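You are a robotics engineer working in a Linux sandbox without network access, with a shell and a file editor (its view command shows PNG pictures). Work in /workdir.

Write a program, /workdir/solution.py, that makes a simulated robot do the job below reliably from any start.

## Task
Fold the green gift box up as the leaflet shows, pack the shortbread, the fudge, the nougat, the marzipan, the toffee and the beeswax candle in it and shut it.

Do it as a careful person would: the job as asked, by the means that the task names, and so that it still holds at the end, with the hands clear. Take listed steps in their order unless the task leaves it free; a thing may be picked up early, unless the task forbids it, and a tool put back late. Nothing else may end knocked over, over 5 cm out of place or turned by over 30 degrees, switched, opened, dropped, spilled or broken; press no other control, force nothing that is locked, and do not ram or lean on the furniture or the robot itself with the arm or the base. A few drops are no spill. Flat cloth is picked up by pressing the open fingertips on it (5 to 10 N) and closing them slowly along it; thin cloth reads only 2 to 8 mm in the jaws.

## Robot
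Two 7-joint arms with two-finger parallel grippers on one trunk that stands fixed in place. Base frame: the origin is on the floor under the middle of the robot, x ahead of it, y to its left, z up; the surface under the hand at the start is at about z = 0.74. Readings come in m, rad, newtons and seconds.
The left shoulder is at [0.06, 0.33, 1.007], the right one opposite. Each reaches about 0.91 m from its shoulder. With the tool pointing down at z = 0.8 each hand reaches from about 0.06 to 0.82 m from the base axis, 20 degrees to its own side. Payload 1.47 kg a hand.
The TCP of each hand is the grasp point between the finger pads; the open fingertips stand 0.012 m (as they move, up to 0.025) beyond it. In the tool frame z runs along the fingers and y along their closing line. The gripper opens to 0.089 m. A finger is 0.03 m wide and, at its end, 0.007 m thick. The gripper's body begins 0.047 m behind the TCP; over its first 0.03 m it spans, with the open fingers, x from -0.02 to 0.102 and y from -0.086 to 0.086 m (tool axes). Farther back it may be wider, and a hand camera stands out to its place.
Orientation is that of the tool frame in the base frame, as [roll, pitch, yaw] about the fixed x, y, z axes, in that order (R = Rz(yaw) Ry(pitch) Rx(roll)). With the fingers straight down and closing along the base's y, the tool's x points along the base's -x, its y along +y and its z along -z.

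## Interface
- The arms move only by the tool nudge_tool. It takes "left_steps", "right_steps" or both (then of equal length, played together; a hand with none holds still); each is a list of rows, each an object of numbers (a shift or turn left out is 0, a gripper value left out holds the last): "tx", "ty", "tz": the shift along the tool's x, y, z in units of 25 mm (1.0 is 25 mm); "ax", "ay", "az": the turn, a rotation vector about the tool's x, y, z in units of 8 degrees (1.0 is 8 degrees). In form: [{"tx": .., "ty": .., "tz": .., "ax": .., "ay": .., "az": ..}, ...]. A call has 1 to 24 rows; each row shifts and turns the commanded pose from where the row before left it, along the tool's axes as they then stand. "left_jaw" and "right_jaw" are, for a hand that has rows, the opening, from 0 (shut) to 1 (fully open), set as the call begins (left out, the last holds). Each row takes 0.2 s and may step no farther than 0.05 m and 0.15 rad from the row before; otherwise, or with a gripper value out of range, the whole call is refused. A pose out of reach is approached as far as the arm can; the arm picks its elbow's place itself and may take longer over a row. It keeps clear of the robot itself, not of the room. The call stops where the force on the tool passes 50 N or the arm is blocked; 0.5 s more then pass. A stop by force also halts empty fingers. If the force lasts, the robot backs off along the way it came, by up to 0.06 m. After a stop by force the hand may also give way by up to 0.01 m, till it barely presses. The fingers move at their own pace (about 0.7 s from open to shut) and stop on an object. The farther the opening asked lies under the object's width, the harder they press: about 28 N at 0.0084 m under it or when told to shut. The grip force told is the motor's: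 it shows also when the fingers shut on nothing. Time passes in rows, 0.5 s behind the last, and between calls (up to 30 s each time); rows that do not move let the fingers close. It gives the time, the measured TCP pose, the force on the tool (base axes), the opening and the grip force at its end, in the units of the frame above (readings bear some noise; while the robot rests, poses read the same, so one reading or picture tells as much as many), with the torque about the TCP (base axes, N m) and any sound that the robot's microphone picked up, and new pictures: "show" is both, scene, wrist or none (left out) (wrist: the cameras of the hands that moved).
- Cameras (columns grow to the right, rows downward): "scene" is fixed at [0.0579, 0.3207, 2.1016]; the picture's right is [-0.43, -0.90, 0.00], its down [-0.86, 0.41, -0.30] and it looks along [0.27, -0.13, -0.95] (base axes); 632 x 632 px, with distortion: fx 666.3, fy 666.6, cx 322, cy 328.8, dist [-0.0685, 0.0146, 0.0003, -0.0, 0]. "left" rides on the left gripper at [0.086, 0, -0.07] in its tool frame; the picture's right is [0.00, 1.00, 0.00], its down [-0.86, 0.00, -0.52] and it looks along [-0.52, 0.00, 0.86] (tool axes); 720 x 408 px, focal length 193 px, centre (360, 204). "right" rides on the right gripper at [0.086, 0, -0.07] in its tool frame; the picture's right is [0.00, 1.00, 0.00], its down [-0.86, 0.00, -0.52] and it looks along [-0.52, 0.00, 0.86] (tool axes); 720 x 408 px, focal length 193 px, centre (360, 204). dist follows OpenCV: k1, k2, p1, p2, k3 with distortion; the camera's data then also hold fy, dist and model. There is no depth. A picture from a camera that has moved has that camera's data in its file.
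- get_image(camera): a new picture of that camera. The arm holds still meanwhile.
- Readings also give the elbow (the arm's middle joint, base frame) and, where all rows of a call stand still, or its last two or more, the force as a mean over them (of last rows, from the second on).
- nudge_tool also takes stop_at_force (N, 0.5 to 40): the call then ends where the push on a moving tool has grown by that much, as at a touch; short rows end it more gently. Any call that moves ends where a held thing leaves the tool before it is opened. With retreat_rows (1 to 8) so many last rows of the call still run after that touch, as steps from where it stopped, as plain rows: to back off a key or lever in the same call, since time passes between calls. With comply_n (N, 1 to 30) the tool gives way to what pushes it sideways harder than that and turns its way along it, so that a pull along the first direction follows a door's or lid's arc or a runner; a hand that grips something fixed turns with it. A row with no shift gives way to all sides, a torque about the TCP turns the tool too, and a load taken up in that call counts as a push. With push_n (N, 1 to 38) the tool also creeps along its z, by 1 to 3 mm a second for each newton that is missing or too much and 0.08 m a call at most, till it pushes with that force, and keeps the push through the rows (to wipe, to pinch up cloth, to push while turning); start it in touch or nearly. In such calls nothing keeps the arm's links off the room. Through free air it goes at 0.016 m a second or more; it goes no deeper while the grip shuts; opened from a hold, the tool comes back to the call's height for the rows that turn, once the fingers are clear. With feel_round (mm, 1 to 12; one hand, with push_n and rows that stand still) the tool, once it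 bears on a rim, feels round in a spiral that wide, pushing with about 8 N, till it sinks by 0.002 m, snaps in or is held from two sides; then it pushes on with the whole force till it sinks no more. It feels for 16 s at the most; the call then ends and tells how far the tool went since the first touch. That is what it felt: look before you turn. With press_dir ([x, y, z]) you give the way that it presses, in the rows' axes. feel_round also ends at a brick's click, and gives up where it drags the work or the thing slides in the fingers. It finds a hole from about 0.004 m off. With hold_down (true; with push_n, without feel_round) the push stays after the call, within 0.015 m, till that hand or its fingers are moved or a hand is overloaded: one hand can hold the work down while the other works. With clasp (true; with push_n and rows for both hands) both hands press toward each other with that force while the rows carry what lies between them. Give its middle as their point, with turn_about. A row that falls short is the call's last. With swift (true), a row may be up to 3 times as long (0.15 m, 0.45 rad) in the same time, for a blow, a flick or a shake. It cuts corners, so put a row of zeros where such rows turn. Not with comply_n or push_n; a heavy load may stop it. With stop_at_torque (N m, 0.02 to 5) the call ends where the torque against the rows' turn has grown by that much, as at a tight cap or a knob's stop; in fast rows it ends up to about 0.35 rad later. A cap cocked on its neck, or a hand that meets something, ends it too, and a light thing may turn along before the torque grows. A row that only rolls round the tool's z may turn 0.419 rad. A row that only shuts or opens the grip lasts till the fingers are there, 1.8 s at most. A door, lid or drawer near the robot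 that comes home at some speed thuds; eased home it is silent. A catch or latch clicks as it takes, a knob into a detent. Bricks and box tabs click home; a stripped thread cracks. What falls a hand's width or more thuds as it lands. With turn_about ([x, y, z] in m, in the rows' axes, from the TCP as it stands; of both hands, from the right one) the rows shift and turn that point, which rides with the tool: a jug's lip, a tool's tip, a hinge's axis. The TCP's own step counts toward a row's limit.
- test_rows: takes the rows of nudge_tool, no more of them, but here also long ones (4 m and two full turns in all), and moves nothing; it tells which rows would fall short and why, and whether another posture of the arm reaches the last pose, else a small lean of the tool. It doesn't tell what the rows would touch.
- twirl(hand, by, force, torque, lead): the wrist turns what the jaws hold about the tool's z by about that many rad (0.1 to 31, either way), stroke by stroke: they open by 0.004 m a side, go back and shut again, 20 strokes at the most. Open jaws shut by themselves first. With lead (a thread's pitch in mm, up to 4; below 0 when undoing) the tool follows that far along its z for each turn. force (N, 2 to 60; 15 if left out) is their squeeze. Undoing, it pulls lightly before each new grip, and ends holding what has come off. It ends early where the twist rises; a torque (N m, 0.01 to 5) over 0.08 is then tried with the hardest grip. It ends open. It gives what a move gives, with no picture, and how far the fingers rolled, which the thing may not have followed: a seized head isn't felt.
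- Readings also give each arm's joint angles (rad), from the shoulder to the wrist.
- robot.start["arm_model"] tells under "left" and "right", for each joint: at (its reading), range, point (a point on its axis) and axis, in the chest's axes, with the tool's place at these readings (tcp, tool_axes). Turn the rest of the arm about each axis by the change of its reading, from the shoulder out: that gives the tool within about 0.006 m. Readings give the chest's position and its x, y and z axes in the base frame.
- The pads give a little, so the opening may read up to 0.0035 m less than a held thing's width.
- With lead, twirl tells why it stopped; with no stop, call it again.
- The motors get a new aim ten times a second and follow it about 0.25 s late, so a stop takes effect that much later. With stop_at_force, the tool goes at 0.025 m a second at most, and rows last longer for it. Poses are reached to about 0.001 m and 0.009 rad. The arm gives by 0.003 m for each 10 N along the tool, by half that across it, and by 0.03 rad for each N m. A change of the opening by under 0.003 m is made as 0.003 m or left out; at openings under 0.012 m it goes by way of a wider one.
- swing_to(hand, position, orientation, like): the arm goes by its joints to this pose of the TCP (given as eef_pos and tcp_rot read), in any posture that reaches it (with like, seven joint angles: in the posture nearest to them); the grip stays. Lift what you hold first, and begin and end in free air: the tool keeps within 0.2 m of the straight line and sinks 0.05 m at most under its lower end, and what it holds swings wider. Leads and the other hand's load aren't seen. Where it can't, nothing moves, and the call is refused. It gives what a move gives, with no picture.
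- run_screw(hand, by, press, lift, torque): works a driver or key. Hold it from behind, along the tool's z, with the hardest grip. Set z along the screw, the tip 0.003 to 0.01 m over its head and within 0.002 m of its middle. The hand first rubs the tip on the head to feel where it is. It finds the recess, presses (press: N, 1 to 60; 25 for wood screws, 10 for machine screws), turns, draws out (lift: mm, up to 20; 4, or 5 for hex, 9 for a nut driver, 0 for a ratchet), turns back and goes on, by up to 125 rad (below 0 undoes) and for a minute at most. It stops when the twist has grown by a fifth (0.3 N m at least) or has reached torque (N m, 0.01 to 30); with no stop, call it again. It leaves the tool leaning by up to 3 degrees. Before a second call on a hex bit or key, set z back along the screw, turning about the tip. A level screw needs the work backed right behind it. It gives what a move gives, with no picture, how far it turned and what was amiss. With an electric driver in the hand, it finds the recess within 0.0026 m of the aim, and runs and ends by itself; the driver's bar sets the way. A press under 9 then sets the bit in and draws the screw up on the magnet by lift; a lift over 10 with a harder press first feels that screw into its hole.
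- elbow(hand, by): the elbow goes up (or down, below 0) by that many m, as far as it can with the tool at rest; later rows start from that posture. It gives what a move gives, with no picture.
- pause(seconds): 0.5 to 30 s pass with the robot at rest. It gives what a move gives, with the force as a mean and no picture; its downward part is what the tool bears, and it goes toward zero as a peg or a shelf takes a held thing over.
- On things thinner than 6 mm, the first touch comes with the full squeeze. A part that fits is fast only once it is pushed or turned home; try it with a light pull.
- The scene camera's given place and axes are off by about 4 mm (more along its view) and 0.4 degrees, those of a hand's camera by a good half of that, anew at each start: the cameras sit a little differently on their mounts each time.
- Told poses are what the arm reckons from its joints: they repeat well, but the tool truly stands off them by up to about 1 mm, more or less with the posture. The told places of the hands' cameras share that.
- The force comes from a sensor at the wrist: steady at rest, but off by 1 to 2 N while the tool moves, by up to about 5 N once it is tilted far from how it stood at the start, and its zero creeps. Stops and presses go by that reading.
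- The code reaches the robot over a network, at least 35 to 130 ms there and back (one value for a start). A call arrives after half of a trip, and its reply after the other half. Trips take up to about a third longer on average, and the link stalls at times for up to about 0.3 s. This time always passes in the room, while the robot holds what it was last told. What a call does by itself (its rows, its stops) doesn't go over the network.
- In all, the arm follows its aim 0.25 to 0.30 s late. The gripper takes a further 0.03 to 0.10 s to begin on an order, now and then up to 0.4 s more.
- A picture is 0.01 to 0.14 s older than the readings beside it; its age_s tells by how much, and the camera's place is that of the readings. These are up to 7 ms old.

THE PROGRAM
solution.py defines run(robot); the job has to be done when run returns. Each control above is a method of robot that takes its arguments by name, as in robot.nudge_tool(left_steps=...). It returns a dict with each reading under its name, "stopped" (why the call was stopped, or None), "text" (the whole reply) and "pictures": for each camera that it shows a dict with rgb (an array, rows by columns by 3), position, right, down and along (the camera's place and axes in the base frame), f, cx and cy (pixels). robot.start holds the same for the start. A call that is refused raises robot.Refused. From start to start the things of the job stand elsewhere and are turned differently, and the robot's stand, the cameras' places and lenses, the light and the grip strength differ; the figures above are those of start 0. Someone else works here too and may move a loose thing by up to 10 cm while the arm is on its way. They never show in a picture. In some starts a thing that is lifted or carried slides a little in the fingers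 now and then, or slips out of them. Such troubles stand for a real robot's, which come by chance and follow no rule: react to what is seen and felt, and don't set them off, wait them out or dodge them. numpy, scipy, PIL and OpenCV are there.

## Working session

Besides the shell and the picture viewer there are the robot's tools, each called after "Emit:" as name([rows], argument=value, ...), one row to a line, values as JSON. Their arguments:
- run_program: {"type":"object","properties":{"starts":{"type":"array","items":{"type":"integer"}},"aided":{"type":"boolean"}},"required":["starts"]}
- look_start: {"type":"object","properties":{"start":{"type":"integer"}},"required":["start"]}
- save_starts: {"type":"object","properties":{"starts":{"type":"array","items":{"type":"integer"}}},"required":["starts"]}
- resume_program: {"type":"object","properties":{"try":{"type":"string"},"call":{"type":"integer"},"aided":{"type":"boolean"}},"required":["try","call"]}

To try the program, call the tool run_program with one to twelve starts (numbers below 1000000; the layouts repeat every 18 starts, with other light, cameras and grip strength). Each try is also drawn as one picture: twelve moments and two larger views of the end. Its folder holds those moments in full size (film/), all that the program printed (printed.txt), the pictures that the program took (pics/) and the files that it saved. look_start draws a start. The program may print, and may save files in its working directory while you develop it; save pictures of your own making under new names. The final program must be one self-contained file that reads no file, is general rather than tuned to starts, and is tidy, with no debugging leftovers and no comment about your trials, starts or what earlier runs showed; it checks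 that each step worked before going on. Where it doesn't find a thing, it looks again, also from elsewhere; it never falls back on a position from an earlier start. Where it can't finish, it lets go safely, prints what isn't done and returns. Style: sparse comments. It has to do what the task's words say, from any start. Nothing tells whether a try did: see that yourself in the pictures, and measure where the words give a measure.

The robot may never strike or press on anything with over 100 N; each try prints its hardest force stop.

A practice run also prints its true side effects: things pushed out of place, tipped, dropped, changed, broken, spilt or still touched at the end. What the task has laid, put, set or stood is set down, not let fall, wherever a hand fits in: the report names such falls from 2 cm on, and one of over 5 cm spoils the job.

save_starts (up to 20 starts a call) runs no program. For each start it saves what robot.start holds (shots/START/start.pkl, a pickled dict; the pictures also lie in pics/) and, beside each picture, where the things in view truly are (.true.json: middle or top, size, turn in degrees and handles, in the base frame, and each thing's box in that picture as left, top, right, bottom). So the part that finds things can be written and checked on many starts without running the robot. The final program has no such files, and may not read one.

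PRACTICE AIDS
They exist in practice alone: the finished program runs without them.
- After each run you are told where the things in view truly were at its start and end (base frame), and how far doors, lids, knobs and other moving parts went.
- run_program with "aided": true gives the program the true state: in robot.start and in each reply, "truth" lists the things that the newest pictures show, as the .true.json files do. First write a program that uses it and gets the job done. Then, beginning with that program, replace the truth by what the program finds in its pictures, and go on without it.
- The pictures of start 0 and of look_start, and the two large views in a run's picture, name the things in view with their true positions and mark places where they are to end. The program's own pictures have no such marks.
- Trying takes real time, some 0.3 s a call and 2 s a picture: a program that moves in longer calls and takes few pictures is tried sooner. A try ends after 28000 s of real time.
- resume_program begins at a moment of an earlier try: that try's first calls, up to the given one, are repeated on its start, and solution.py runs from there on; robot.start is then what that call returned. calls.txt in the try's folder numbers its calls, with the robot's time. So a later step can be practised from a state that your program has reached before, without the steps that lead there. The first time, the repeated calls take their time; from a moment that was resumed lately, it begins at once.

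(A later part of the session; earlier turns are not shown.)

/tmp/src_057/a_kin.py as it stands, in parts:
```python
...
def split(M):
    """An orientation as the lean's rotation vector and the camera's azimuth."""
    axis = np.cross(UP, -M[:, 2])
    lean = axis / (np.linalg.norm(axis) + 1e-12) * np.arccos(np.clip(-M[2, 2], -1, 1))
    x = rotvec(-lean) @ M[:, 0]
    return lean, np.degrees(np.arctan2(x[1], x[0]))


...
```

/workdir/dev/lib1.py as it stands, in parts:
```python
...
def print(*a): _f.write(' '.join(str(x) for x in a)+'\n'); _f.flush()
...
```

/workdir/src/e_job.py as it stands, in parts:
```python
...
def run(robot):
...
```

View /workdir/pics/m.png

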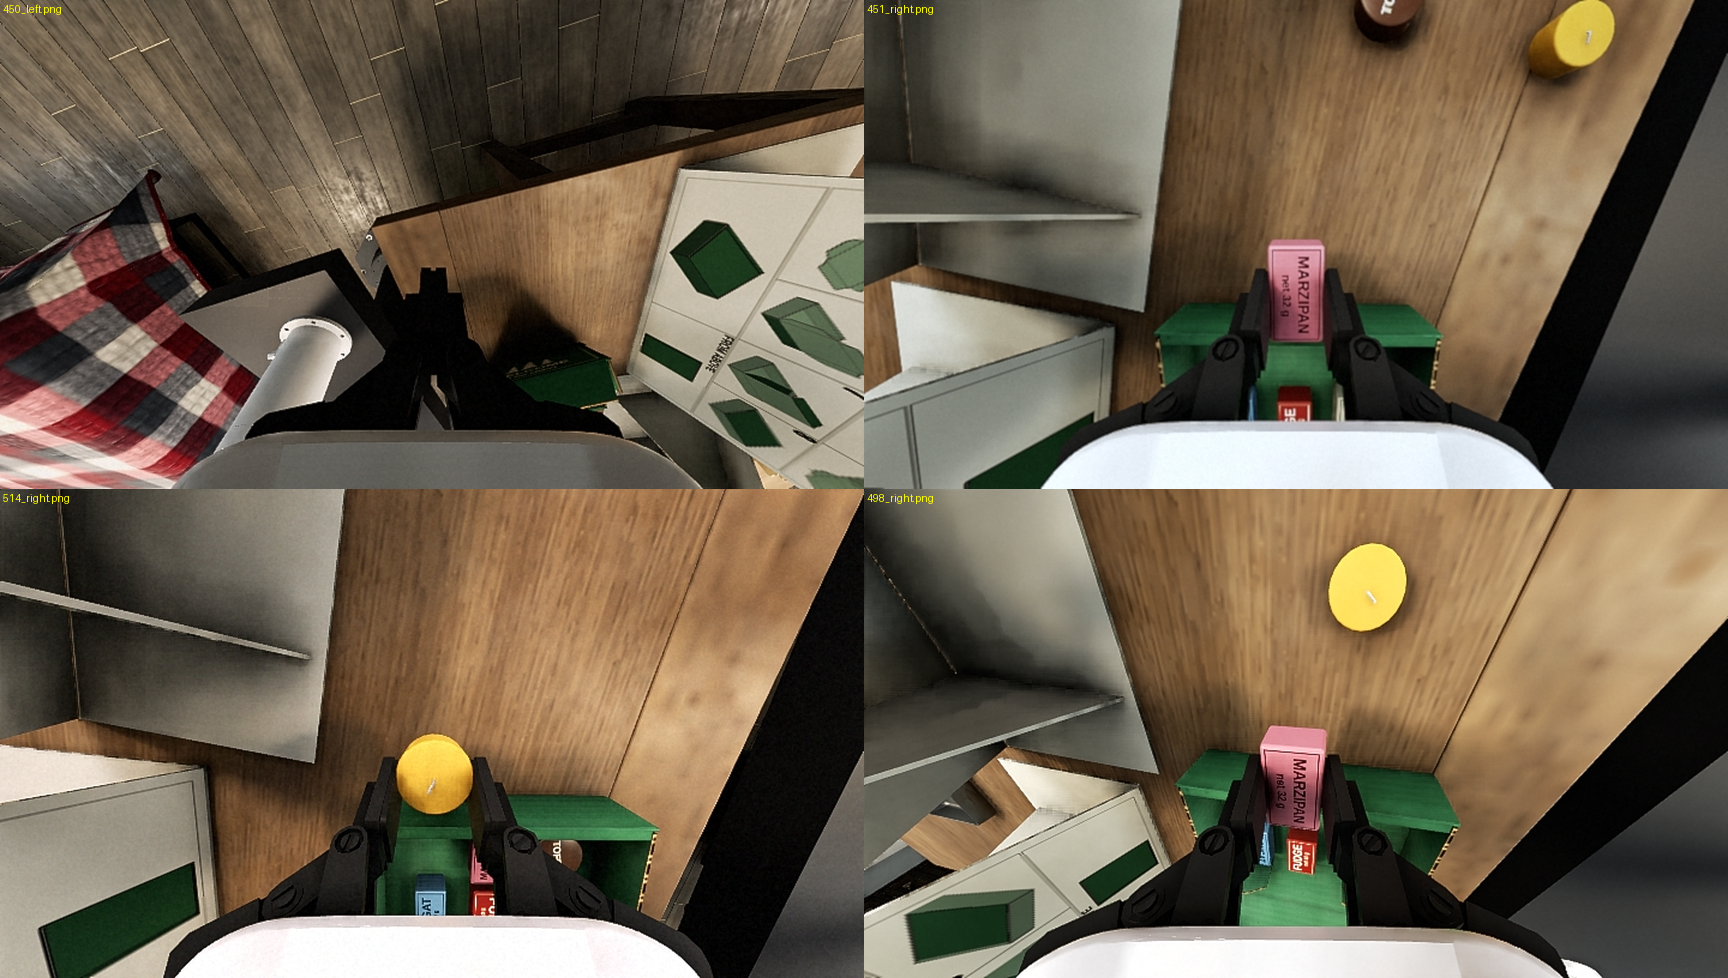

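```bash
cd /workdir; cat > fin.sh <<'E'
cd /workdir; cat src/a_kin.py src/b_eyes.py src/c_rig.py src/d_bench.py src/e_job.py | grep -v '# DEV' > solution.py; python -m py_compile solution.py; wc solution.py
E
export OMP_NUM_THREADS=1; sh b.sh; time python dev/fake.py 2>&1 | tail -22 | cut -c1-200
```

```text
0 t=743 n=307+147 cpu=29 gap=0.020 LRLR|L|R|R|(.44,.28,7)RL|L|R/.15|R|L|R|R|RL|(.45,.19,7)RLR|R|L|L/.40|L|LR|RR/.18R/.19R|RRRR|RRR/.35R|RRRR|RRRR|RRRRR|LLR []
1 t=688 n=298+145 cpu=27 gap=0.017 LRLR|L|R|R|(.45,.17,4)RL|L|R|R|R|R|R|RL|(.46,.06,4)RLR|R|L|R|L|LR|RRR/.15R|RRRR|RRRR|RRRR|RRRR|RR/.22RRR|LLR []
2 t=752 n=303+141 cpu=32 gap=0.017 LRLR|L|R|R|(.36,.22,9)L|L|R|R|R|R|R|RL|(.41,.13,9)RLR|R|L|R/.40|L|LR|RRRR|RRRR|RRRR|RRRR|RRRR|RRRRR|LLR []
3 t=721 n=303+145 cpu=40 gap=0.008 LRLR|L|R|R|(.40,.16,6)RL|L|R|R|R|R|R|RL|(.43,.08,6)RLR|R|L|R/.20|L|LR|RRRR|RRRR|RRRR|RRRR|RRRR|RRRRR|LLR []
4 t=741 n=307+145 cpu=42 gap=0.015 LRLR|L|R|R|(.37,.22,2)RL|L|R|R|R.54|R/.20|R|RL|(.40,.11,6)RLR|R|L|R/.40|L|LR|RRRR|RRR/.26R|RRRR|RRRR|RRRR|RRRRR|LLR []
5 t=677 n=296+147 cpu=33 gap=0.016 LR/.22LR/.16|L|R|R|(.54,.22,9)RL|L|L|R|L|R|R|RL|(.55,.12,5)LLR|R|L|R/.22|L|LR|RRRR|RRRR|RR/.34R/.32R|RRR/.21R|RRRR|RR/.47R/.30RR|LLR []
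6 t=735 n=307+147 cpu=29 gap=0.019 LRLR|L|R|R|(.47,.24,5)RL|L|L|R|L|R|R|RL|(.46,.13,5)RLR|R|L|R|L|LR|RRR/.16R|RRRR|RRRR|RRRR|RRRR|RRRRR|LLR []
7 t=749 n=309+145 cpu=32 gap=0.016 LRLR|L|R|R|(.37,.15,2)RL|L|R|R|R|R|R|RL|(.41,.06,6)LLR|R|L/.20|R/.22|L|LR|RRR/.15R|RRRR|RRRR|RRRR|RR/.18R/.32R|RRRRR|LLR []
8 t=695 n=297+143 cpu=30 gap=0.016 LRLR|L|R|R|(.45,.11,7)LL|L|L|R|R|R|R|RL|(.45,.04,7)RLR|R|L|R|L|LR|RRRR|RRRR|RR/.22RR|RRRR|RRRR|RRRRR|LLR []
9 t=699 n=298+147 cpu=33 gap=0.016 LRLR|L|R|R|(.54,.20,6)RL|L|L|R|L|R|R|RL|(.49,.13,6)LLR|R|L|R/.22|L|LR|RRRR|RRRR|RRRR|RR/.22RR|RRRR|RR/.38RRR|LLR []
10 t=727 n=305+145 cpu=33 gap=0.012 LRLR|L|R|R|(.37,.16,4)RL|L|R|R|R|R/.20|R|RL|(.40,.07,8)LLR|R|L/.20|R/.22|L|LR|RRRR|RRRR|RRR/.15R|RRRR|RR/.22RR|RRR.35/.20RR|LLR []
11 t=683 n=297+147 cpu=26 gap=0.020 LR/.22LR/.16|L|R|R|(.53,.21,10)RL|L|L|R|L|R|R|RL|(.53,.12,10)RLR|R|L|R/.20|L|LR|RRRR|RRRR|RRRR|RRRR|RR/.22RR|RR/.18RRR|LLR []
12 t=689 n=295+143 cpu=30 gap=0.016 LRLR|L|R|R|(.49,.16,4)RL|L|L|R|R|R|R|RL|(.49,.06,4)LLR|R|L|R|L|LR|RRRR|RR/.22R/.20R|RRR/.16R|RR/.18RR|RRRR|RRRRR|LLR []
13 t=722 n=305+147 cpu=28 gap=0.017 LRLR|L|R|R|(.45,.22,9)LL|L|R|R|L|R|R|RL|(.45,.11,9)RLR|R|L|R/.20|L|LR|RRRR|RRRR|RRR/.22R|RRRR|RRRR|RR/.22RRR|LLR []
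14 t=700 n=299+145 cpu=29 gap=0.016 LRLR|L|R|R|(.46,.21,5)RL|L|R|R|R|R|R|RL|(.48,.10,5)LLR|R|L|R|L|LR|RRR/.30R|RRRR|RRRR|RRRR|RRRR|RR/.18RRR|LLR []
15 t=718 n=299+143 cpu=33 gap=0.006 LRLR|L|R|R|(.45,.12,0)RL|L|L|R|R|R|R|RL|(.45,.03,4)RLR|R|L|R|L|LR|RRRR|RRRR|RRR/.15R|RRRR|RRRR|RR/.22R/.19RR|LLR []
16 t=715 n=302+147 cpu=27 gap=0.021 LRLR|L|R|R|(.52,.22,4)RL|L|L|R|L|R|R|RL|(.52,.12,8)LLR|R|L|R|L|LR|RRRR|RR/.22R/.17R|RRRR|RRRR|RR/.18R/.16R|RRRRR|LLR []
17 t=735 n=302+145 cpu=109 gap=0.016 LRLR|L|R|R|(.40,.21,2)L|L|R|R|R.60|R|R|RL|(.41,.11,2)RLR|R|L|R/.40|L|LR|RRRRR/.49R|RRRR|RR/.18RR|RRR/.43R|RRR/.23R|RRR/.28RR|LLR []
real	6m11.243s
user	10m41.687s
sys	0m1.889s
```

```bash
cd /workdir; sh b.sh; cat > /tmp/unused.py <<'E'
import ast,re,subprocess,collections
src=subprocess.run("cat src/a_kin.py src/b_eyes.py src/c_rig.py src/d_bench.py src/e_job.py | grep -v '# DEV'",shell=True,capture_output=True,text=True).stdout
T=ast.parse(src)
loads=collections.Counter()
for n in ast.walk(T):
    if isinstance(n,ast.Name) and isinstance(n.ctx,ast.Load): loads[n.id]+=1
    if isinstance(n,ast.Attribute) and isinstance(n.ctx,ast.Load): loads[n.attr]+=1
for n in ast.walk(T):
    if isinstance(n,(ast.FunctionDef,ast.ClassDef)) and not loads[n.name] and not n.name.startswith('__'): print('unused def',n.name)
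    if isinstance(n,ast.Attribute) and isinstance(n.ctx,ast.Store) and not loads[n.attr]: print('unused attr',n.attr,n.lineno)
    if isinstance(n,ast.FunctionDef):
        l={m.id for m in ast.walk(n) if isinstance(m,ast.Name) and isinstance(m.ctx,ast.Load)}
        s={m.id for m in ast.walk(n) if isinstance(m,ast.Name) and isinstance(m.ctx,ast.Store)}|{a.arg for a in n.args.args}
        u=s-l-{'_','self'}
        if u: print('unused local',n.name,u)
for n in T.body:
    if isinstance(n,ast.Assign):
        for m in ast.walk(n):
            if isinstance(m,ast.Name) and isinstance(m.ctx,ast.Store) and not loads[m.id]: print('unused global',m.id)
import builtins,symtable
G={}; exec(src,G)
def walk(t):
    for s in t.get_symbols():
        if s.is_global() and s.is_referenced() and s.get_name() not in G and not hasattr(builtins,s.get_name()): print('undefined',s.get_name(),t.get_name())
    for c in t.get_children(): walk(c)
walk(symtable.symtable(src,'s','exec'))
print([ (i+1,len(l)) for i,l in enumerate(src.split('\n')) if len(l)>140])
print(re.findall(r'.*\b(?:note|rep|seen|spotted|trace)\(.*',src))
E
python /tmp/unused.py
```

```text
unused def run
[(219, 142), (506, 144), (925, 149), (1041, 148), (1057, 144), (1087, 141), (1163, 144), (1248, 144), (1417, 143), (1421, 143), (1427, 148), (1502, 148), (1547, 145), (1548, 146), (1558, 143)]
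['            times = sum(old.hand == way.hand and np.trace(old.keys[0][1].T @ way.keys[0][1]) > 2.98 for old in self.spoilt)']
```

Emit:
run_program(starts=[124,125,126,127,130,131,132,133,134,135,137,143], aided=true)

```text
start 124: the program ran to its end; ended at 792 s after 502 calls; force stops 0; side effects: none; picture: runs/058_start124/film.png
truly, at the start (base frame, m): green gift box middle [0.551, 0.208, 0.741], turned 0.0 degrees; shortbread middle [0.464, -0.029, 0.75], turned 80.0 degrees; green gift box inside top [0.551, 0.21, 0.743], turned 0.0 degrees; fudge middle [0.589, -0.153, 0.75], turned 135.0 degrees; nougat middle [0.405, -0.154, 0.75], turned 107.0 degrees; marzipan middle [0.493, -0.173, 0.749], turned 4.0 degrees; toffee middle [0.613, -0.02, 0.749], turned -144.0 degrees; beeswax candle middle [0.538, 0.0, 0.75], turned -54.0 degrees; green gift box left front ear middle [0.432, 0.105, 0.741], turned to -0.0 degrees (shut 90.0, open 0.0); green gift box left side middle [0.431, 0.207, 0.741], turned to -0.0 degrees (shut 90.0, open 0.0); green gift box front wall middle [0.552, 0.107, 0.741], turned to -0.0 degrees (shut 90.0, open 0.0); green gift box wall top middle [0.552, 0.08, 0.741], turned to -0.0 degrees (shut 90.0, open 0.0); green gift box inner wall middle [0.552, 0.053, 0.741], turned to 0.0 degrees (shut 90.0, open 0.0); green gift box left back ear middle [0.43, 0.308, 0.741], turned to 0.0 degrees (shut 90.0, open 0.0); green gift box back wall middle [0.551, 0.309, 0.741], turned to 0.0 degrees (shut 90.0, open 0.0); green gift box right front ear middle [0.673, 0.107, 0.741], turned to -0.0 degrees (shut 90.0, open 0.0)
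truly, at the end (base frame, m): green gift box inside top [0.51, 0.118, 0.743], turned 8.0 degrees; orange charging lead middle [0.413, -0.294, 0.742]; red charging lead middle [0.403, -0.394, 0.742]; orange flat plug middle [0.513, -0.281, 0.745], turned -96.0 degrees; orange round plug middle [0.509, -0.327, 0.746], turned -96.0 degrees; red flat plug middle [0.504, -0.381, 0.745], turned -96.0 degrees; red round plug middle [0.499, -0.427, 0.746], turned -96.0 degrees; yellow flat plug middle [0.494, -0.48, 0.745], turned -96.0 degrees; green gift box wall top middle [0.52, 0.043, 0.79], turned to 87.0 degrees (shut 90.0, open 0.0); green gift box front wall middle [0.52, 0.04, 0.766], turned to 89.4 degrees (shut 90.0, open 0.0); green gift box inner wall middle [0.519, 0.047, 0.766], turned to 92.1 degrees (shut 90.0, open 0.0); green gift box lid flap middle [0.519, 0.052, 0.771], turned to 87.4 degrees (shut 90.0, open 0.0); green gift box left side middle [0.414, 0.104, 0.766], turned to 89.1 degrees (shut 90.0, open 0.0); green gift box left lid wing middle [0.419, 0.108, 0.772], turned to 93.9 degrees (shut 90.0, open 0.0); green gift box back wall middle [0.5, 0.193, 0.766], turned to 87.3 degrees (shut 90.0, open 0.0); green gift box right front ear middle [0.587, 0.052, 0.766], turned to 89.6 degrees (shut 90.0, open 0.0)
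truly, parts that move: green gift box left front ear turns from 90 (shut) to 0 (open) degrees: -0 at the start, -71.3 to 159.2 on the way, 89.6 at the end; green gift box left side turns from 90 (shut) to 0 (open) degrees: -0 at the start, -0 to 158.7 on the way, 89.1 at the end; green gift box front wall turns from 90 (shut) to 0 (open) degrees: -0 at the start, -0 to 90.7 on the way, 89.4 at the end; green gift box wall top turns from 90 (shut) to 0 (open) degrees: -0 at the start, -0 to 87.6 on the way, 87 at the end; green gift box inner wall turns from 90 (shut) to 0 (open) degrees: 0 at the start, 0 to 125.9 on the way, 92.1 at the end; green gift box left back ear turns from 90 (shut) to 0 (open) degrees: 0 at the start, -71.3 to 172 on the way, 89.4 at the end; green gift box back wall turns from 90 (shut) to 0 (open) degrees: 0 at the start, -0.1 to 90.5 on the way, 87.3 at the end; green gift box right front ear turns from 90 (shut) to 0 (open) degrees: -0 at the start, -60.5 to 157.1 on the way, 89.6 at the end

start 125: the program ran to its end; ended at 772 s after 486 calls; force stops 0; side effects: none; picture: runs/058_start125/film.png
truly, at the start (base frame, m): green gift box middle [0.4, 0.229, 0.741], turned 2.0 degrees; shortbread middle [0.398, -0.234, 0.75], turned 108.0 degrees; green gift box inside top [0.4, 0.23, 0.743], turned 2.0 degrees; fudge middle [0.319, -0.107, 0.75], turned -61.0 degrees; nougat middle [0.514, -0.124, 0.75], turned 62.0 degrees; marzipan middle [0.348, -0.012, 0.749], turned 172.0 degrees; toffee middle [0.322, -0.212, 0.749], turned 161.0 degrees; beeswax candle middle [0.395, -0.095, 0.75], turned 140.0 degrees; orange flat plug middle [0.433, -0.292, 0.745], turned -89.0 degrees; green gift box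 right side middle [0.521, 0.233, 0.741], turned to 0.0 degrees (shut 90.0, open 0.0); green gift box right front ear middle [0.525, 0.131, 0.741], turned to -0.0 degrees (shut 90.0, open 0.0); orange round plug middle [0.434, -0.338, 0.746], turned -89.0 degrees; green gift box front wall middle [0.404, 0.128, 0.741], turned to -0.0 degrees (shut 90.0, open 0.0); brushroll leaflet middle [0.666, -0.126, 0.873], turned 91.0 degrees; green gift box wall top middle [0.405, 0.101, 0.741], turned to -0.0 degrees (shut 90.0, open 0.0); gift box leaflet middle [0.688, 0.32, 0.873], turned -89.0 degrees
truly, at the end (base frame, m): orange charging lead middle [0.334, -0.316, 0.742]; orange flat plug middle [0.433, -0.292, 0.745], turned -89.0 degrees; orange round plug middle [0.434, -0.338, 0.746], turned -89.0 degrees; red flat plug middle [0.435, -0.392, 0.745], turned -89.0 degrees; red charging lead middle [0.336, -0.417, 0.742]; red round plug middle [0.436, -0.438, 0.746], turned -89.0 degrees; yellow flat plug middle [0.437, -0.492, 0.745], turned -89.0 degrees; green gift box wall top middle [0.418, 0.032, 0.79], turned to 88.8 degrees (shut 90.0, open 0.0); green gift box front wall middle [0.419, 0.029, 0.766], turned to 89.4 degrees (shut 90.0, open 0.0); green gift box inner wall middle [0.418, 0.036, 0.766], turned to 90.4 degrees (shut 90.0, open 0.0); green gift box lid flap middle [0.418, 0.041, 0.771], turned to 87.3 degrees (shut 90.0, open 0.0); brushroll leaflet middle [0.666, -0.126, 0.873], turned 91.0 degrees; green gift box right front ear middle [0.486, 0.037, 0.766], turned to 89.6 degrees (shut 90.0, open 0.0); green gift box back wall middle [0.409, 0.183, 0.766], turned to 87.3 degrees (shut 90.0, open 0.0); green gift box left side middle [0.317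, 0.1, 0.766], turned to 89.2 degrees (shut 90.0, open 0.0); green gift box left lid wing middle [0.323, 0.104, 0.772], turned to 93.6 degrees (shut 90.0, open 0.0)
truly, parts that move: green gift box right side turns from 90 (shut) to 0 (open) degrees: 0 at the start, 0 to 158.9 on the way, 89.2 at the end; green gift box right front ear turns from 90 (shut) to 0 (open) degrees: -0 at the start, -71.8 to 158.1 on the way, 89.6 at the end; green gift box front wall turns from 90 (shut) to 0 (open) degrees: -0 at the start, -0 to 90.6 on the way, 89.4 at the end; green gift box wall top turns from 90 (shut) to 0 (open) degrees: -0 at the start, -0 to 89.8 on the way, 88.8 at the end; green gift box right back ear turns from 90 (shut) to 0 (open) degrees: 0 at the start, -71.8 to 172 on the way, 89.4 at the end; green gift box back wall turns from 90 (shut) to 0 (open) degrees: -0 at the start, -0.1 to 90.5 on the way, 87.3 at the end; green gift box right lid wing turns from 90 (shut) to 0 (open) degrees: 0 at the start, 0 to 167.2 on the way, 94.1 at the end; green gift box lid turns from 90 (shut) to 0 (open) degrees: 0 at the start, -0.2 to 92.2 on the way, 92.2 at the end

start 126: the program ran to its end; ended at 801 s after 503 calls; force stops 0; side effects: none; picture: runs/058_start126/film.png
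truly, at the start (base frame, m): green gift box middle [0.46, 0.267, 0.741], turned -1.0 degrees; shortbread middle [0.56, 0.055, 0.75], turned 16.0 degrees; green gift box inside top [0.46, 0.269, 0.743], turned -1.0 degrees; fudge middle [0.412, -0.015, 0.75], turned -56.0 degrees; nougat middle [0.354, 0.07, 0.75], turned 158.0 degrees; marzipan middle [0.368, -0.113, 0.749], turned 147.0 degrees; toffee middle [0.466, -0.151, 0.749], turned -55.0 degrees; beeswax candle middle [0.502, -0.041, 0.75], turned 131.0 degrees; orange flat plug middle [0.543, -0.219, 0.745], turned -84.0 degrees; orange charging lead middle [0.447, -0.252, 0.742]; orange round plug middle [0.548, -0.265, 0.746], turned -84.0 degrees; green gift box front wall middle [0.458, 0.166, 0.741], turned to -0.0 degrees (shut 90.0, open 0.0); green gift box left side middle [0.339, 0.27, 0.741], turned to -0.0 degrees (shut 90.0, open 0.0); green gift box left front ear middle [0.337, 0.167, 0.741], turned to -0.0 degrees (shut 90.0, open 0.0); green gift box wall top middle [0.457, 0.139, 0.741], turned to -0.0 degrees (shut 90.0, open 0.0); green gift box inner wall middle [0.457, 0.112, 0.741], turned to -0.0 degrees (shut 90.0, open 0.0)
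truly, at the end (base frame, m): orange charging lead middle [0.447, -0.252, 0.742]; red charging lead middle [0.458, -0.352, 0.742]; orange flat plug middle [0.543, -0.219, 0.745], turned -84.0 degrees; orange round plug middle [0.548, -0.265, 0.746], turned -84.0 degrees; red flat plug middle [0.554, -0.318, 0.745], turned -84.0 degrees; red round plug middle [0.559, -0.364, 0.746], turned -84.0 degrees; yellow flat plug middle [0.564, -0.418, 0.745], turned -84.0 degrees; green gift box back wall middle [0.463, 0.235, 0.766], turned to 87.3 degrees (shut 90.0, open 0.0); green gift box right back ear middle [0.533, 0.246, 0.766], turned to 89.4 degrees (shut 90.0, open 0.0); gift box leaflet middle [0.714, 0.408, 0.873], turned -82.0 degrees; green gift box wall top middle [0.494, 0.087, 0.79], turned to 87.4 degrees (shut 90.0, open 0.0); green gift box front wall middle [0.495, 0.084, 0.766], turned to 89.4 degrees (shut 90.0, open 0.0); green gift box inner wall middle [0.494, 0.091, 0.766], turned to 91.7 degrees (shut 90.0, open 0.0); green gift box lid flap middle [0.493, 0.095, 0.771], turned to 87.4 degrees (shut 90.0, open 0.0); green gift box lid middle [0.478, 0.166, 0.79], turned to 92.1 degrees (shut 90.0, open 0.0); green gift box left lid wing middle [0.39, 0.145, 0.772], turned to 93.2 degrees (shut 90.0, open 0.0)
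truly, parts that move: green gift box front wall turns from 90 (shut) to 0 (open) degrees: -0 at the start, -0 to 90.6 on the way, 89.4 at the end; green gift box left side turns from 90 (shut) to 0 (open) degrees: -0 at the start, -0 to 158.6 on the way, 89.1 at the end; green gift box left front ear turns from 90 (shut) to 0 (open) degrees: -0 at the start, -70.8 to 152.5 on the way, 89.6 at the end; green gift box wall top turns from 90 (shut) to 0 (open) degrees: -0 at the start, -0 to 88.3 on the way, 87.4 at the end; green gift box inner wall turns from 90 (shut) to 0 (open) degrees: -0 at the start, -0 to 127.1 on the way, 91.7 at the end; green gift box back wall turns from 90 (shut) to 0 (open) degrees: -0 at the start, -0.1 to 90.5 on the way, 87.3 at the end; green gift box left back ear turns from 90 (shut) to 0 (open) degrees: 0 at the start, -70.8 to 167.6 on the way, 89.4 at the end; green gift box right back ear turns from 90 (shut) to 0 (open) degrees: 0 at the start, -71.4 to 172 on the way, 89.4 at the end

start 127: the program ran to its end; ended at 766 s after 469 calls; force stops 0; side effects: none; picture: runs/058_start127/film.png
truly, at the start (base frame, m): green gift box middle [0.505, 0.124, 0.741], turned -3.0 degrees; shortbread middle [0.5, -0.26, 0.75], turned -166.0 degrees; green gift box inside top [0.506, 0.126, 0.743], turned -3.0 degrees; fudge middle [0.384, -0.073, 0.75], turned 151.0 degrees; nougat middle [0.407, -0.262, 0.75], turned 117.0 degrees; marzipan middle [0.466, -0.13, 0.749], turned 106.0 degrees; toffee middle [0.534, -0.118, 0.749], turned 14.0 degrees; beeswax candle middle [0.572, -0.193, 0.75], turned 70.0 degrees; orange flat plug middle [0.535, -0.357, 0.745], turned -86.0 degrees; orange round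 plug middle [0.538, -0.403, 0.746], turned -86.0 degrees; orange charging lead middle [0.437, -0.386, 0.742]; red flat plug middle [0.541, -0.457, 0.745], turned -86.0 degrees; brushroll leaflet middle [0.761, -0.18, 0.873], turned 94.0 degrees; green gift box left side middle [0.385, 0.132, 0.741], turned to 0.0 degrees (shut 90.0, open 0.0); green gift box left front ear middle [0.379, 0.029, 0.741], turned to -0.0 degrees (shut 90.0, open 0.0); red charging lead middle [0.444, -0.486, 0.742]
truly, at the end (base frame, m): green gift box middle [0.452, 0.059, 0.741], turned 5.0 degrees; orange charging lead middle [0.437, -0.386, 0.742]; orange flat plug middle [0.535, -0.357, 0.745], turned -86.0 degrees; green gift box wall top middle [0.459, -0.014, 0.79], turned to 87.3 degrees (shut 90.0, open 0.0); orange round plug middle [0.538, -0.403, 0.746], turned -86.0 degrees; green gift box front wall middle [0.459, -0.017, 0.766], turned to 89.4 degrees (shut 90.0, open 0.0); green gift box inner wall middle [0.458, -0.01, 0.766], turned to 91.8 degrees (shut 90.0, open 0.0); green gift box lid flap middle [0.458, -0.006, 0.771], turned to 87.3 degrees (shut 90.0, open 0.0); red charging lead middle [0.444, -0.486, 0.742]; red flat plug middle [0.541, -0.457, 0.745], turned -86.0 degrees; green gift box right front ear middle [0.526, -0.008, 0.766], turned to 89.6 degrees (shut 90.0, open 0.0); green gift box left side middle [0.356, 0.05, 0.766], turned to 89.2 degrees (shut 90.0, open 0.0); green gift box left lid wing middle [0.361, 0.055, 0.772], turned to 93.7 degrees (shut 90.0, open 0.0); green gift box lid middle [0.451, 0.066, 0.79], turned to 92.2 degrees (shut 90.0, open 0.0); red round plug middle [0.544, -0.502, 0.746], turned -86.0 degrees; green gift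 box right lid wing middle [0.542, 0.071, 0.772], turned to 93.2 degrees (shut 90.0, open 0.0)
truly, parts that move: green gift box left side turns from 90 (shut) to 0 (open) degrees: 0 at the start, 0 to 159.4 on the way, 89.2 at the end; green gift box left front ear turns from 90 (shut) to 0 (open) degrees: -0 at the start, -73.7 to 158.1 on the way, 89.6 at the end; green gift box front wall turns from 90 (shut) to 0 (open) degrees: -0 at the start, -0 to 90.8 on the way, 89.4 at the end; green gift box left back ear turns from 90 (shut) to 0 (open) degrees: 0 at the start, -73.7 to 172 on the way, 89.4 at the end; green gift box wall top turns from 90 (shut) to 0 (open) degrees: -0 at the start, -0 to 88.7 on the way, 87.3 at the end; green gift box left lid wing turns from 90 (shut) to 0 (open) degrees: 0 at the start, 0 to 167.4 on the way, 93.7 at the end; green gift box lid turns from 90 (shut) to 0 (open) degrees: 0 at the start, 0 to 92.2 on the way, 92.2 at the end; green gift box back wall turns from 90 (shut) to 0 (open) degrees: -0 at the start, -0.1 to 90.5 on the way, 87.3 at the end

start 130: the program ran to its end; ended at 800 s after 490 calls; force stops 0; side effects: none; picture: runs/058_start130/film.png
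truly, at the start (base frame, m): green gift box middle [0.393, 0.248, 0.741], turned -6.0 degrees; shortbread middle [0.273, -0.192, 0.75], turned 72.0 degrees; green gift box inside top [0.394, 0.249, 0.743], turned -6.0 degrees; fudge middle [0.299, -0.007, 0.75], turned -24.0 degrees; nougat middle [0.394, -0.115, 0.75], turned 68.0 degrees; marzipan middle [0.299, -0.088, 0.749], turned -65.0 degrees; toffee middle [0.389, -0.196, 0.749], turned -166.0 degrees; beeswax candle middle [0.446, -0.025, 0.75], turned 1.0 degrees; green gift box right side middle [0.514, 0.236, 0.741], turned to 0.0 degrees (shut 90.0, open 0.0); green gift box right back ear middle [0.523, 0.336, 0.741], turned to 0.0 degrees (shut 90.0, open 0.0); green gift box back wall middle [0.403, 0.348, 0.741], turned to -0.0 degrees (shut 90.0, open 0.0); gift box leaflet middle [0.67, 0.339, 0.873], turned -92.0 degrees; green gift box right front ear middle [0.504, 0.134, 0.741], turned to -0.0 degrees (shut 90.0, open 0.0); green gift box front wall middle [0.384, 0.147, 0.741], turned to -0.0 degrees (shut 90.0, open 0.0); orange flat plug middle [0.401, -0.261, 0.745], turned -93.0 degrees; brushroll leaflet middle [0.645, -0.111, 0.873], turned 87.0 degrees
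truly, at the end (base frame, m): orange flat plug middle [0.401, -0.261, 0.745], turned -93.0 degrees; orange round plug middle [0.399, -0.307, 0.746], turned -93.0 degrees; orange charging lead middle [0.301, -0.278, 0.742]; red flat plug middle [0.396, -0.36, 0.745], turned -93.0 degrees; red charging lead middle [0.296, -0.378, 0.742]; red round plug middle [0.394, -0.406, 0.746], turned -93.0 degrees; yellow flat plug middle [0.391, -0.46, 0.745], turned -93.0 degrees; green gift box wall top middle [0.409, 0.036, 0.79], turned to 87.6 degrees (shut 90.0, open 0.0); green gift box front wall middle [0.41, 0.032, 0.766], turned to 89.4 degrees (shut 90.0, open 0.0); green gift box inner wall middle [0.409, 0.039, 0.766], turned to 91.6 degrees (shut 90.0, open 0.0); green gift box lid flap middle [0.409, 0.044, 0.771], turned to 87.3 degrees (shut 90.0, open 0.0); brushroll leaflet middle [0.645, -0.111, 0.873], turned 87.0 degrees; green gift box right front ear middle [0.477, 0.041, 0.766], turned to 89.6 degrees (shut 90.0, open 0.0); gift box leaflet middle [0.67, 0.339, 0.873], turned -92.0 degrees; green gift box back wall middle [0.397, 0.186, 0.766], turned to 87.3 degrees (shut 90.0, open 0.0); green gift box left side middle [0.307, 0.101, 0.766], turned to 89.1 degrees (shut 90.0, open 0.0)
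truly, parts that move: green gift box right side turns from 90 (shut) to 0 (open) degrees: 0 at the start, 0 to 158.1 on the way, 89.1 at the end; green gift box right back ear turns from 90 (shut) to 0 (open) degrees: 0 at the start, -69.3 to 172 on the way, 89.4 at the end; green gift box back wall turns from 90 (shut) to 0 (open) degrees: -0 at the start, -0.3 to 90.5 on the way, 87.3 at the end; green gift box right front ear turns from 90 (shut) to 0 (open) degrees: -0 at the start, -69.4 to 159.9 on the way, 89.6 at the end; green gift box front wall turns from 90 (shut) to 0 (open) degrees: -0 at the start, -0 to 90.7 on the way, 89.4 at the end; green gift box right lid wing turns from 90 (shut) to 0 (open) degrees: 0 at the start, 0 to 167.7 on the way, 94.4 at the end; green gift box lid turns from 90 (shut) to 0 (open) degrees: 0 at the start, -0.1 to 92.2 on the way, 92.2 at the end; green gift box left lid wing turns from 90 (shut) to 0 (open) degrees: 0 at the start, 0 to 167.3 on the way, 93.2 at the end

start 131: the program ran to its end; ended at 811 s after 513 calls; force stops 0; side effects: none; picture: runs/058_start131/film.png
truly, at the start (base frame, m): green gift box middle [0.581, 0.22, 0.741], turned 29.0 degrees; shortbread middle [0.499, -0.187, 0.75], turned -46.0 degrees; green gift box inside top [0.58, 0.222, 0.743], turned 29.0 degrees; fudge middle [0.567, -0.1, 0.75], turned 175.0 degrees; nougat middle [0.707, -0.118, 0.75], turned 145.0 degrees; marzipan middle [0.494, -0.011, 0.749], turned -10.0 degrees; toffee middle [0.571, -0.041, 0.749], turned -109.0 degrees; beeswax candle middle [0.708, 0.018, 0.75], turned -120.0 degrees; orange charging lead middle [0.523, -0.258, 0.742]; green gift box left back ear middle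 [0.427, 0.25, 0.741], turned to 0.0 degrees (shut 90.0, open 0.0); orange flat plug middle [0.623, -0.238, 0.745], turned -92.0 degrees; red charging lead middle [0.52, -0.358, 0.742]; green gift box left side middle [0.476, 0.162, 0.741], turned to -0.0 degrees (shut 90.0, open 0.0); orange round plug middle [0.622, -0.284, 0.746], turned -92.0 degrees; green gift box left lid wing middle [0.389, 0.342, 0.741], turned to 0.0 degrees (shut 90.0, open 0.0); red flat plug middle [0.62, -0.338, 0.745], turned -92.0 degrees
truly, at the end (base frame, m): green gift box middle [0.513, 0.105, 0.741], turned 4.0 degrees; orange charging lead middle [0.523, -0.258, 0.742]; red charging lead middle [0.52, -0.358, 0.742]; orange round plug middle [0.622, -0.284, 0.746], turned -92.0 degrees; orange flat plug middle [0.623, -0.238, 0.745], turned -92.0 degrees; red flat plug middle [0.62, -0.338, 0.745], turned -92.0 degrees; red round plug middle [0.618, -0.384, 0.746], turned -92.0 degrees; green gift box wall top middle [0.519, 0.031, 0.79], turned to 87.1 degrees (shut 90.0, open 0.0); green gift box front wall middle [0.519, 0.028, 0.766], turned to 89.4 degrees (shut 90.0, open 0.0); green gift box inner wall middle [0.519, 0.035, 0.766], turned to 92.1 degrees (shut 90.0, open 0.0); green gift box lid flap middle [0.518, 0.04, 0.771], turned to 87.4 degrees (shut 90.0, open 0.0); yellow flat plug middle [0.616, -0.438, 0.745], turned -92.0 degrees; green gift box left side middle [0.417, 0.097, 0.766], turned to 89.2 degrees (shut 90.0, open 0.0); green gift box left lid wing middle [0.422, 0.102, 0.772], turned to 93.4 degrees (shut 90.0, open 0.0); green gift box right front ear middle [0.586, 0.037, 0.766], turned to 89.6 degrees (shut 90.0, open 0.0); green gift box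 back wall middle [0.507, 0.182, 0.766], turned to 87.3 degrees (shut 90.0, open 0.0)
truly, parts that move: green gift box left back ear turns from 90 (shut) to 0 (open) degrees: 0 at the start, -71.3 to 172 on the way, 89.4 at the end; green gift box left side turns from 90 (shut) to 0 (open) degrees: -0 at the start, -0 to 158.7 on the way, 89.2 at the end; green gift box left lid wing turns from 90 (shut) to 0 (open) degrees: 0 at the start, -2.3 to 167.1 on the way, 93.4 at the end; green gift box back wall turns from 90 (shut) to 0 (open) degrees: -0 at the start, -0.1 to 90.5 on the way, 87.3 at the end; green gift box lid turns from 90 (shut) to 0 (open) degrees: -0 at the start, -0 to 92.1 on the way, 92.1 at the end; green gift box lid flap turns from 90 (shut) to 0 (open) degrees: -0 at the start, -0 to 103.2 on the way, 87.4 at the end; green gift box right lid wing turns from 90 (shut) to 0 (open) degrees: 0 at the start, 0 to 166.4 on the way, 93.6 at the end; green gift box right back ear turns from 90 (shut) to 0 (open) degrees: 0 at the start, -61.1 to 172 on the way, 89.4 at the end

start 132: the program ran to its end; ended at 830 s after 503 calls; force stops 0; side effects: none; picture: runs/058_start132/film.png
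truly, at the start (base frame, m): green gift box middle [0.477, 0.224, 0.741], turned 16.0 degrees; shortbread middle [0.45, -0.14, 0.75], turned -149.0 degrees; green gift box inside top [0.477, 0.225, 0.743], turned 16.0 degrees; fudge middle [0.403, -0.004, 0.75], turned -49.0 degrees; nougat middle [0.49, -0.02, 0.75], turned -113.0 degrees; marzipan middle [0.298, -0.092, 0.749], turned 99.0 degrees; toffee middle [0.531, -0.13, 0.749], turned 142.0 degrees; beeswax candle middle [0.369, -0.086, 0.75], turned -67.0 degrees; orange flat plug middle [0.473, -0.264, 0.745], turned -95.0 degrees; orange charging lead middle [0.373, -0.279, 0.742]; orange round plug middle [0.47, -0.31, 0.746], turned -95.0 degrees; red flat plug middle [0.465, -0.363, 0.745], turned -95.0 degrees; brushroll leaflet middle [0.722, -0.121, 0.873], turned 85.0 degrees; green gift box left side middle [0.362, 0.19, 0.741], turned to -0.0 degrees (shut 90.0, open 0.0); green gift box inner wall middle [0.521, 0.075, 0.741], turned to -0.0 degrees (shut 90.0, open 0.0); green gift box left front ear middle [0.391, 0.091, 0.741], turned to -0.0 degrees (shut 90.0, open 0.0)
truly, at the end (base frame, m): orange charging lead middle [0.373, -0.279, 0.742]; orange flat plug middle [0.473, -0.264, 0.745], turned -95.0 degrees; orange round plug middle [0.47, -0.31, 0.746], turned -95.0 degrees; red charging lead middle [0.365, -0.379, 0.742]; red flat plug middle [0.465, -0.363, 0.745], turned -95.0 degrees; red round plug middle [0.462, -0.409, 0.746], turned -95.0 degrees; yellow flat plug middle [0.457, -0.463, 0.745], turned -95.0 degrees; green gift box wall top middle [0.463, 0.055, 0.79], turned to 87.2 degrees (shut 90.0, open 0.0); green gift box front wall middle [0.463, 0.051, 0.766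], turned to 89.4 degrees (shut 90.0, open 0.0); green gift box inner wall middle [0.463, 0.059, 0.766], turned to 92.0 degrees (shut 90.0, open 0.0); green gift box lid flap middle [0.462, 0.063, 0.771], turned to 87.4 degrees (shut 90.0, open 0.0); green gift box back wall middle [0.447, 0.205, 0.766], turned to 87.3 degrees (shut 90.0, open 0.0); green gift box right front ear middle [0.53, 0.062, 0.766], turned to 89.6 degrees (shut 90.0, open 0.0); green gift box right back ear middle [0.517, 0.208, 0.766], turned to 89.4 degrees (shut 90.0, open 0.0); green gift box left side middle [0.359, 0.118, 0.766], turned to 89.1 degrees (shut 90.0, open 0.0); brushroll leaflet middle [0.722, -0.121, 0.873], turned 85.0 degrees
truly, parts that move: green gift box left side turns from 90 (shut) to 0 (open) degrees: -0 at the start, -0 to 159.1 on the way, 89.1 at the end; green gift box inner wall turns from 90 (shut) to 0 (open) degrees: -0 at the start, -0 to 126.8 on the way, 92 at the end; green gift box left front ear turns from 90 (shut) to 0 (open) degrees: -0 at the start, -72.7 to 156.7 on the way, 89.6 at the end; green gift box left back ear turns from 90 (shut) to 0 (open) degrees: 0 at the start, -72.7 to 171.8 on the way, 89.4 at the end; green gift box front wall turns from 90 (shut) to 0 (open) degrees: -0 at the start, -0 to 91.2 on the way, 89.4 at the end; green gift box back wall turns from 90 (shut) to 0 (open) degrees: -0 at the start, -0.1 to 90.5 on the way, 87.3 at the end; green gift box lid turns from 90 (shut) to 0 (open) degrees: 0 at the start, -0.3 to 92.1 on the way, 92.1 at the end; green gift box right back ear turns from 90 (shut) to 0 (open) degrees: 0 at the start, -67.2 to 172 on the way, 89.4 at the end

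start 133: the program ran to its end; ended at 804 s after 507 calls; force stops 0; side effects: none; picture: runs/058_start133/film.png
truly, at the start (base frame, m): green gift box middle [0.354, 0.166, 0.741], turned -2.0 degrees; shortbread middle [0.314, -0.097, 0.75], turned -147.0 degrees; green gift box inside top [0.354, 0.167, 0.743], turned -2.0 degrees; fudge middle [0.464, -0.114, 0.75], turned -67.0 degrees; nougat middle [0.28, -0.19, 0.75], turned -99.0 degrees; marzipan middle [0.386, -0.088, 0.749], turned 73.0 degrees; toffee middle [0.544, -0.119, 0.749], turned 79.0 degrees; beeswax candle middle [0.385, -0.18, 0.75], turned -57.0 degrees; green gift box right side middle [0.474, 0.162, 0.741], turned to 0.0 degrees (shut 90.0, open 0.0); green gift box right front ear middle [0.471, 0.06, 0.741], turned to -0.0 degrees (shut 90.0, open 0.0); green gift box right back ear middle [0.477, 0.262, 0.741], turned to 0.0 degrees (shut 90.0, open 0.0); orange flat plug middle [0.457, -0.288, 0.745], turned -86.0 degrees; green gift box front wall middle [0.351, 0.065, 0.741], turned to -0.0 degrees (shut 90.0, open 0.0); green gift box back wall middle [0.356, 0.266, 0.741], turned to -0.0 degrees (shut 90.0, open 0.0); orange round plug middle [0.46, -0.334, 0.746], turned -86.0 degrees; green gift box wall top middle [0.35, 0.038, 0.741], turned to -0.0 degrees (shut 90.0, open 0.0)
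truly, at the end (base frame, m): orange charging lead middle [0.359, -0.317, 0.742]; orange flat plug middle [0.457, -0.288, 0.745], turned -86.0 degrees; orange round plug middle [0.46, -0.334, 0.746], turned -86.0 degrees; red charging lead middle [0.366, -0.417, 0.742]; red flat plug middle [0.463, -0.387, 0.745], turned -86.0 degrees; green gift box wall top middle [0.433, -0.018, 0.79], turned to 88.2 degrees (shut 90.0, open 0.0); red round plug middle [0.466, -0.433, 0.746], turned -86.0 degrees; green gift box front wall middle [0.434, -0.022, 0.766], turned to 89.4 degrees (shut 90.0, open 0.0); green gift box inner wall middle [0.432, -0.014, 0.766], turned to 90.9 degrees (shut 90.0, open 0.0); green gift box lid flap middle [0.432, -0.01, 0.771], turned to 87.4 degrees (shut 90.0, open 0.0); yellow flat plug middle [0.469, -0.487, 0.745], turned -86.0 degrees; green gift box right front ear middle [0.5, -0.006, 0.766], turned to 89.6 degrees (shut 90.0, open 0.0); green gift box left side middle [0.325, 0.037, 0.766], turned to 89.2 degrees (shut 90.0, open 0.0); green gift box lid middle [0.419, 0.061, 0.79], turned to 92.1 degrees (shut 90.0, open 0.0); gift box leaflet middle [0.667, 0.339, 0.873], turned -88.0 degrees; brushroll leaflet middle [0.682, -0.111, 0.873], turned 94.0 degrees
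truly, parts that move: green gift box right side turns from 90 (shut) to 0 (open) degrees: 0 at the start, 0 to 157.9 on the way, 89.2 at the end; green gift box right front ear turns from 90 (shut) to 0 (open) degrees: -0 at the start, -68.5 to 155.9 on the way, 89.6 at the end; green gift box right back ear turns from 90 (shut) to 0 (open) degrees: 0 at the start, -68.5 to 172 on the way, 89.4 at the end; green gift box front wall turns from 90 (shut) to 0 (open) degrees: -0 at the start, -0 to 90.6 on the way, 89.4 at the end; green gift box back wall turns from 90 (shut) to 0 (open) degrees: -0 at the start, -0.1 to 90.5 on the way, 87.3 at the end; green gift box wall top turns from 90 (shut) to 0 (open) degrees: -0 at the start, -0 to 88.2 on the way, 88.2 at the end; green gift box right lid wing turns from 90 (shut) to 0 (open) degrees: 0 at the start, 0 to 168 on the way, 93.6 at the end; green gift box lid turns from 90 (shut) to 0 (open) degrees: 0 at the start, 0 to 92.1 on the way, 92.1 at the end

start 134: the program ran to its end; ended at 839 s after 509 calls; force stops 0; side effects: none; picture: runs/058_start134/film.png
truly, at the start (base frame, m): green gift box middle [0.426, 0.052, 0.741], turned 3.0 degrees; shortbread middle [0.489, -0.342, 0.75], turned 96.0 degrees; green gift box inside top [0.426, 0.054, 0.743], turned 3.0 degrees; fudge middle [0.3, -0.162, 0.75], turned -94.0 degrees; nougat middle [0.543, -0.184, 0.75], turned 91.0 degrees; marzipan middle [0.46, -0.255, 0.749], turned -175.0 degrees; toffee middle [0.328, -0.364, 0.749], turned 43.0 degrees; beeswax candle middle [0.39, -0.208, 0.75], turned 15.0 degrees; green gift box front wall middle [0.432, -0.049, 0.741], turned to -0.0 degrees (shut 90.0, open 0.0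); green gift box wall top middle [0.433, -0.076, 0.741], turned to -0.0 degrees (shut 90.0, open 0.0); orange flat plug middle [0.465, -0.444, 0.745], turned -94.0 degrees; green gift box inner wall middle [0.435, -0.103, 0.741], turned to 0.0 degrees (shut 90.0, open 0.0); green gift box right front ear middle [0.552, -0.044, 0.741], turned to -0.0 degrees (shut 90.0, open 0.0); orange round plug middle [0.462, -0.49, 0.746], turned -94.0 degrees; green gift box right side middle [0.547, 0.059, 0.741], turned to 0.0 degrees (shut 90.0, open 0.0); orange charging lead middle [0.365, -0.46, 0.742]
truly, at the end (base frame, m): green gift box wall top middle [0.459, -0.037, 0.79], turned to 86.9 degrees (shut 90.0, open 0.0); orange charging lead middle [0.365, -0.46, 0.742]; green gift box front wall middle [0.459, -0.04, 0.766], turned to 89.4 degrees (shut 90.0, open 0.0); green gift box inner wall middle [0.458, -0.033, 0.766], turned to 92.2 degrees (shut 90.0, open 0.0); orange flat plug middle [0.465, -0.444, 0.745], turned -94.0 degrees; green gift box lid flap middle [0.458, -0.029, 0.771], turned to 87.4 degrees (shut 90.0, open 0.0); green gift box left side middle [0.353, 0.024, 0.766], turned to 89.1 degrees (shut 90.0, open 0.0); orange round plug middle [0.462, -0.49, 0.746], turned -94.0 degrees; green gift box right front ear middle [0.526, -0.028, 0.766], turned to 89.6 degrees (shut 90.0, open 0.0); green gift box lid middle [0.448, 0.043, 0.79], turned to 92.1 degrees (shut 90.0, open 0.0); red flat plug middle [0.458, -0.544, 0.745], turned -94.0 degrees; red charging lead middle [0.358, -0.56, 0.742]; brushroll leaflet middle [0.712, -0.299, 0.873], turned 86.0 degrees; green gift box right lid wing middle [0.538, 0.052, 0.772], turned to 93.9 degrees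 (shut 90.0, open 0.0); green gift box right side middle [0.545, 0.049, 0.766], turned to 89.1 degrees (shut 90.0, open 0.0); red round plug middle [0.456, -0.59, 0.746], turned -94.0 degrees
truly, parts that move: green gift box front wall turns from 90 (shut) to 0 (open) degrees: -0 at the start, -0 to 90.7 on the way, 89.4 at the end; green gift box wall top turns from 90 (shut) to 0 (open) degrees: -0 at the start, -0 to 87.8 on the way, 86.9 at the end; green gift box inner wall turns from 90 (shut) to 0 (open) degrees: 0 at the start, 0 to 127.5 on the way, 92.2 at the end; green gift box right front ear turns from 90 (shut) to 0 (open) degrees: -0 at the start, -69.1 to 157 on the way, 89.6 at the end; green gift box right side turns from 90 (shut) to 0 (open) degrees: 0 at the start, 0 to 158 on the way, 89.1 at the end; green gift box lid flap turns from 90 (shut) to 0 (open) degrees: 0 at the start, 0 to 101.3 on the way, 87.4 at the end; green gift box lid turns from 90 (shut) to 0 (open) degrees: 0 at the start, 0 to 92.2 on the way, 92.1 at the end; green gift box right lid wing turns from 90 (shut) to 0 (open) degrees: 0 at the start, 0 to 168.2 on the way, 93.9 at the end

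start 135: the program ran to its end; ended at 837 s after 507 calls; force stops 0; side effects: none; picture: runs/058_start135/film.png
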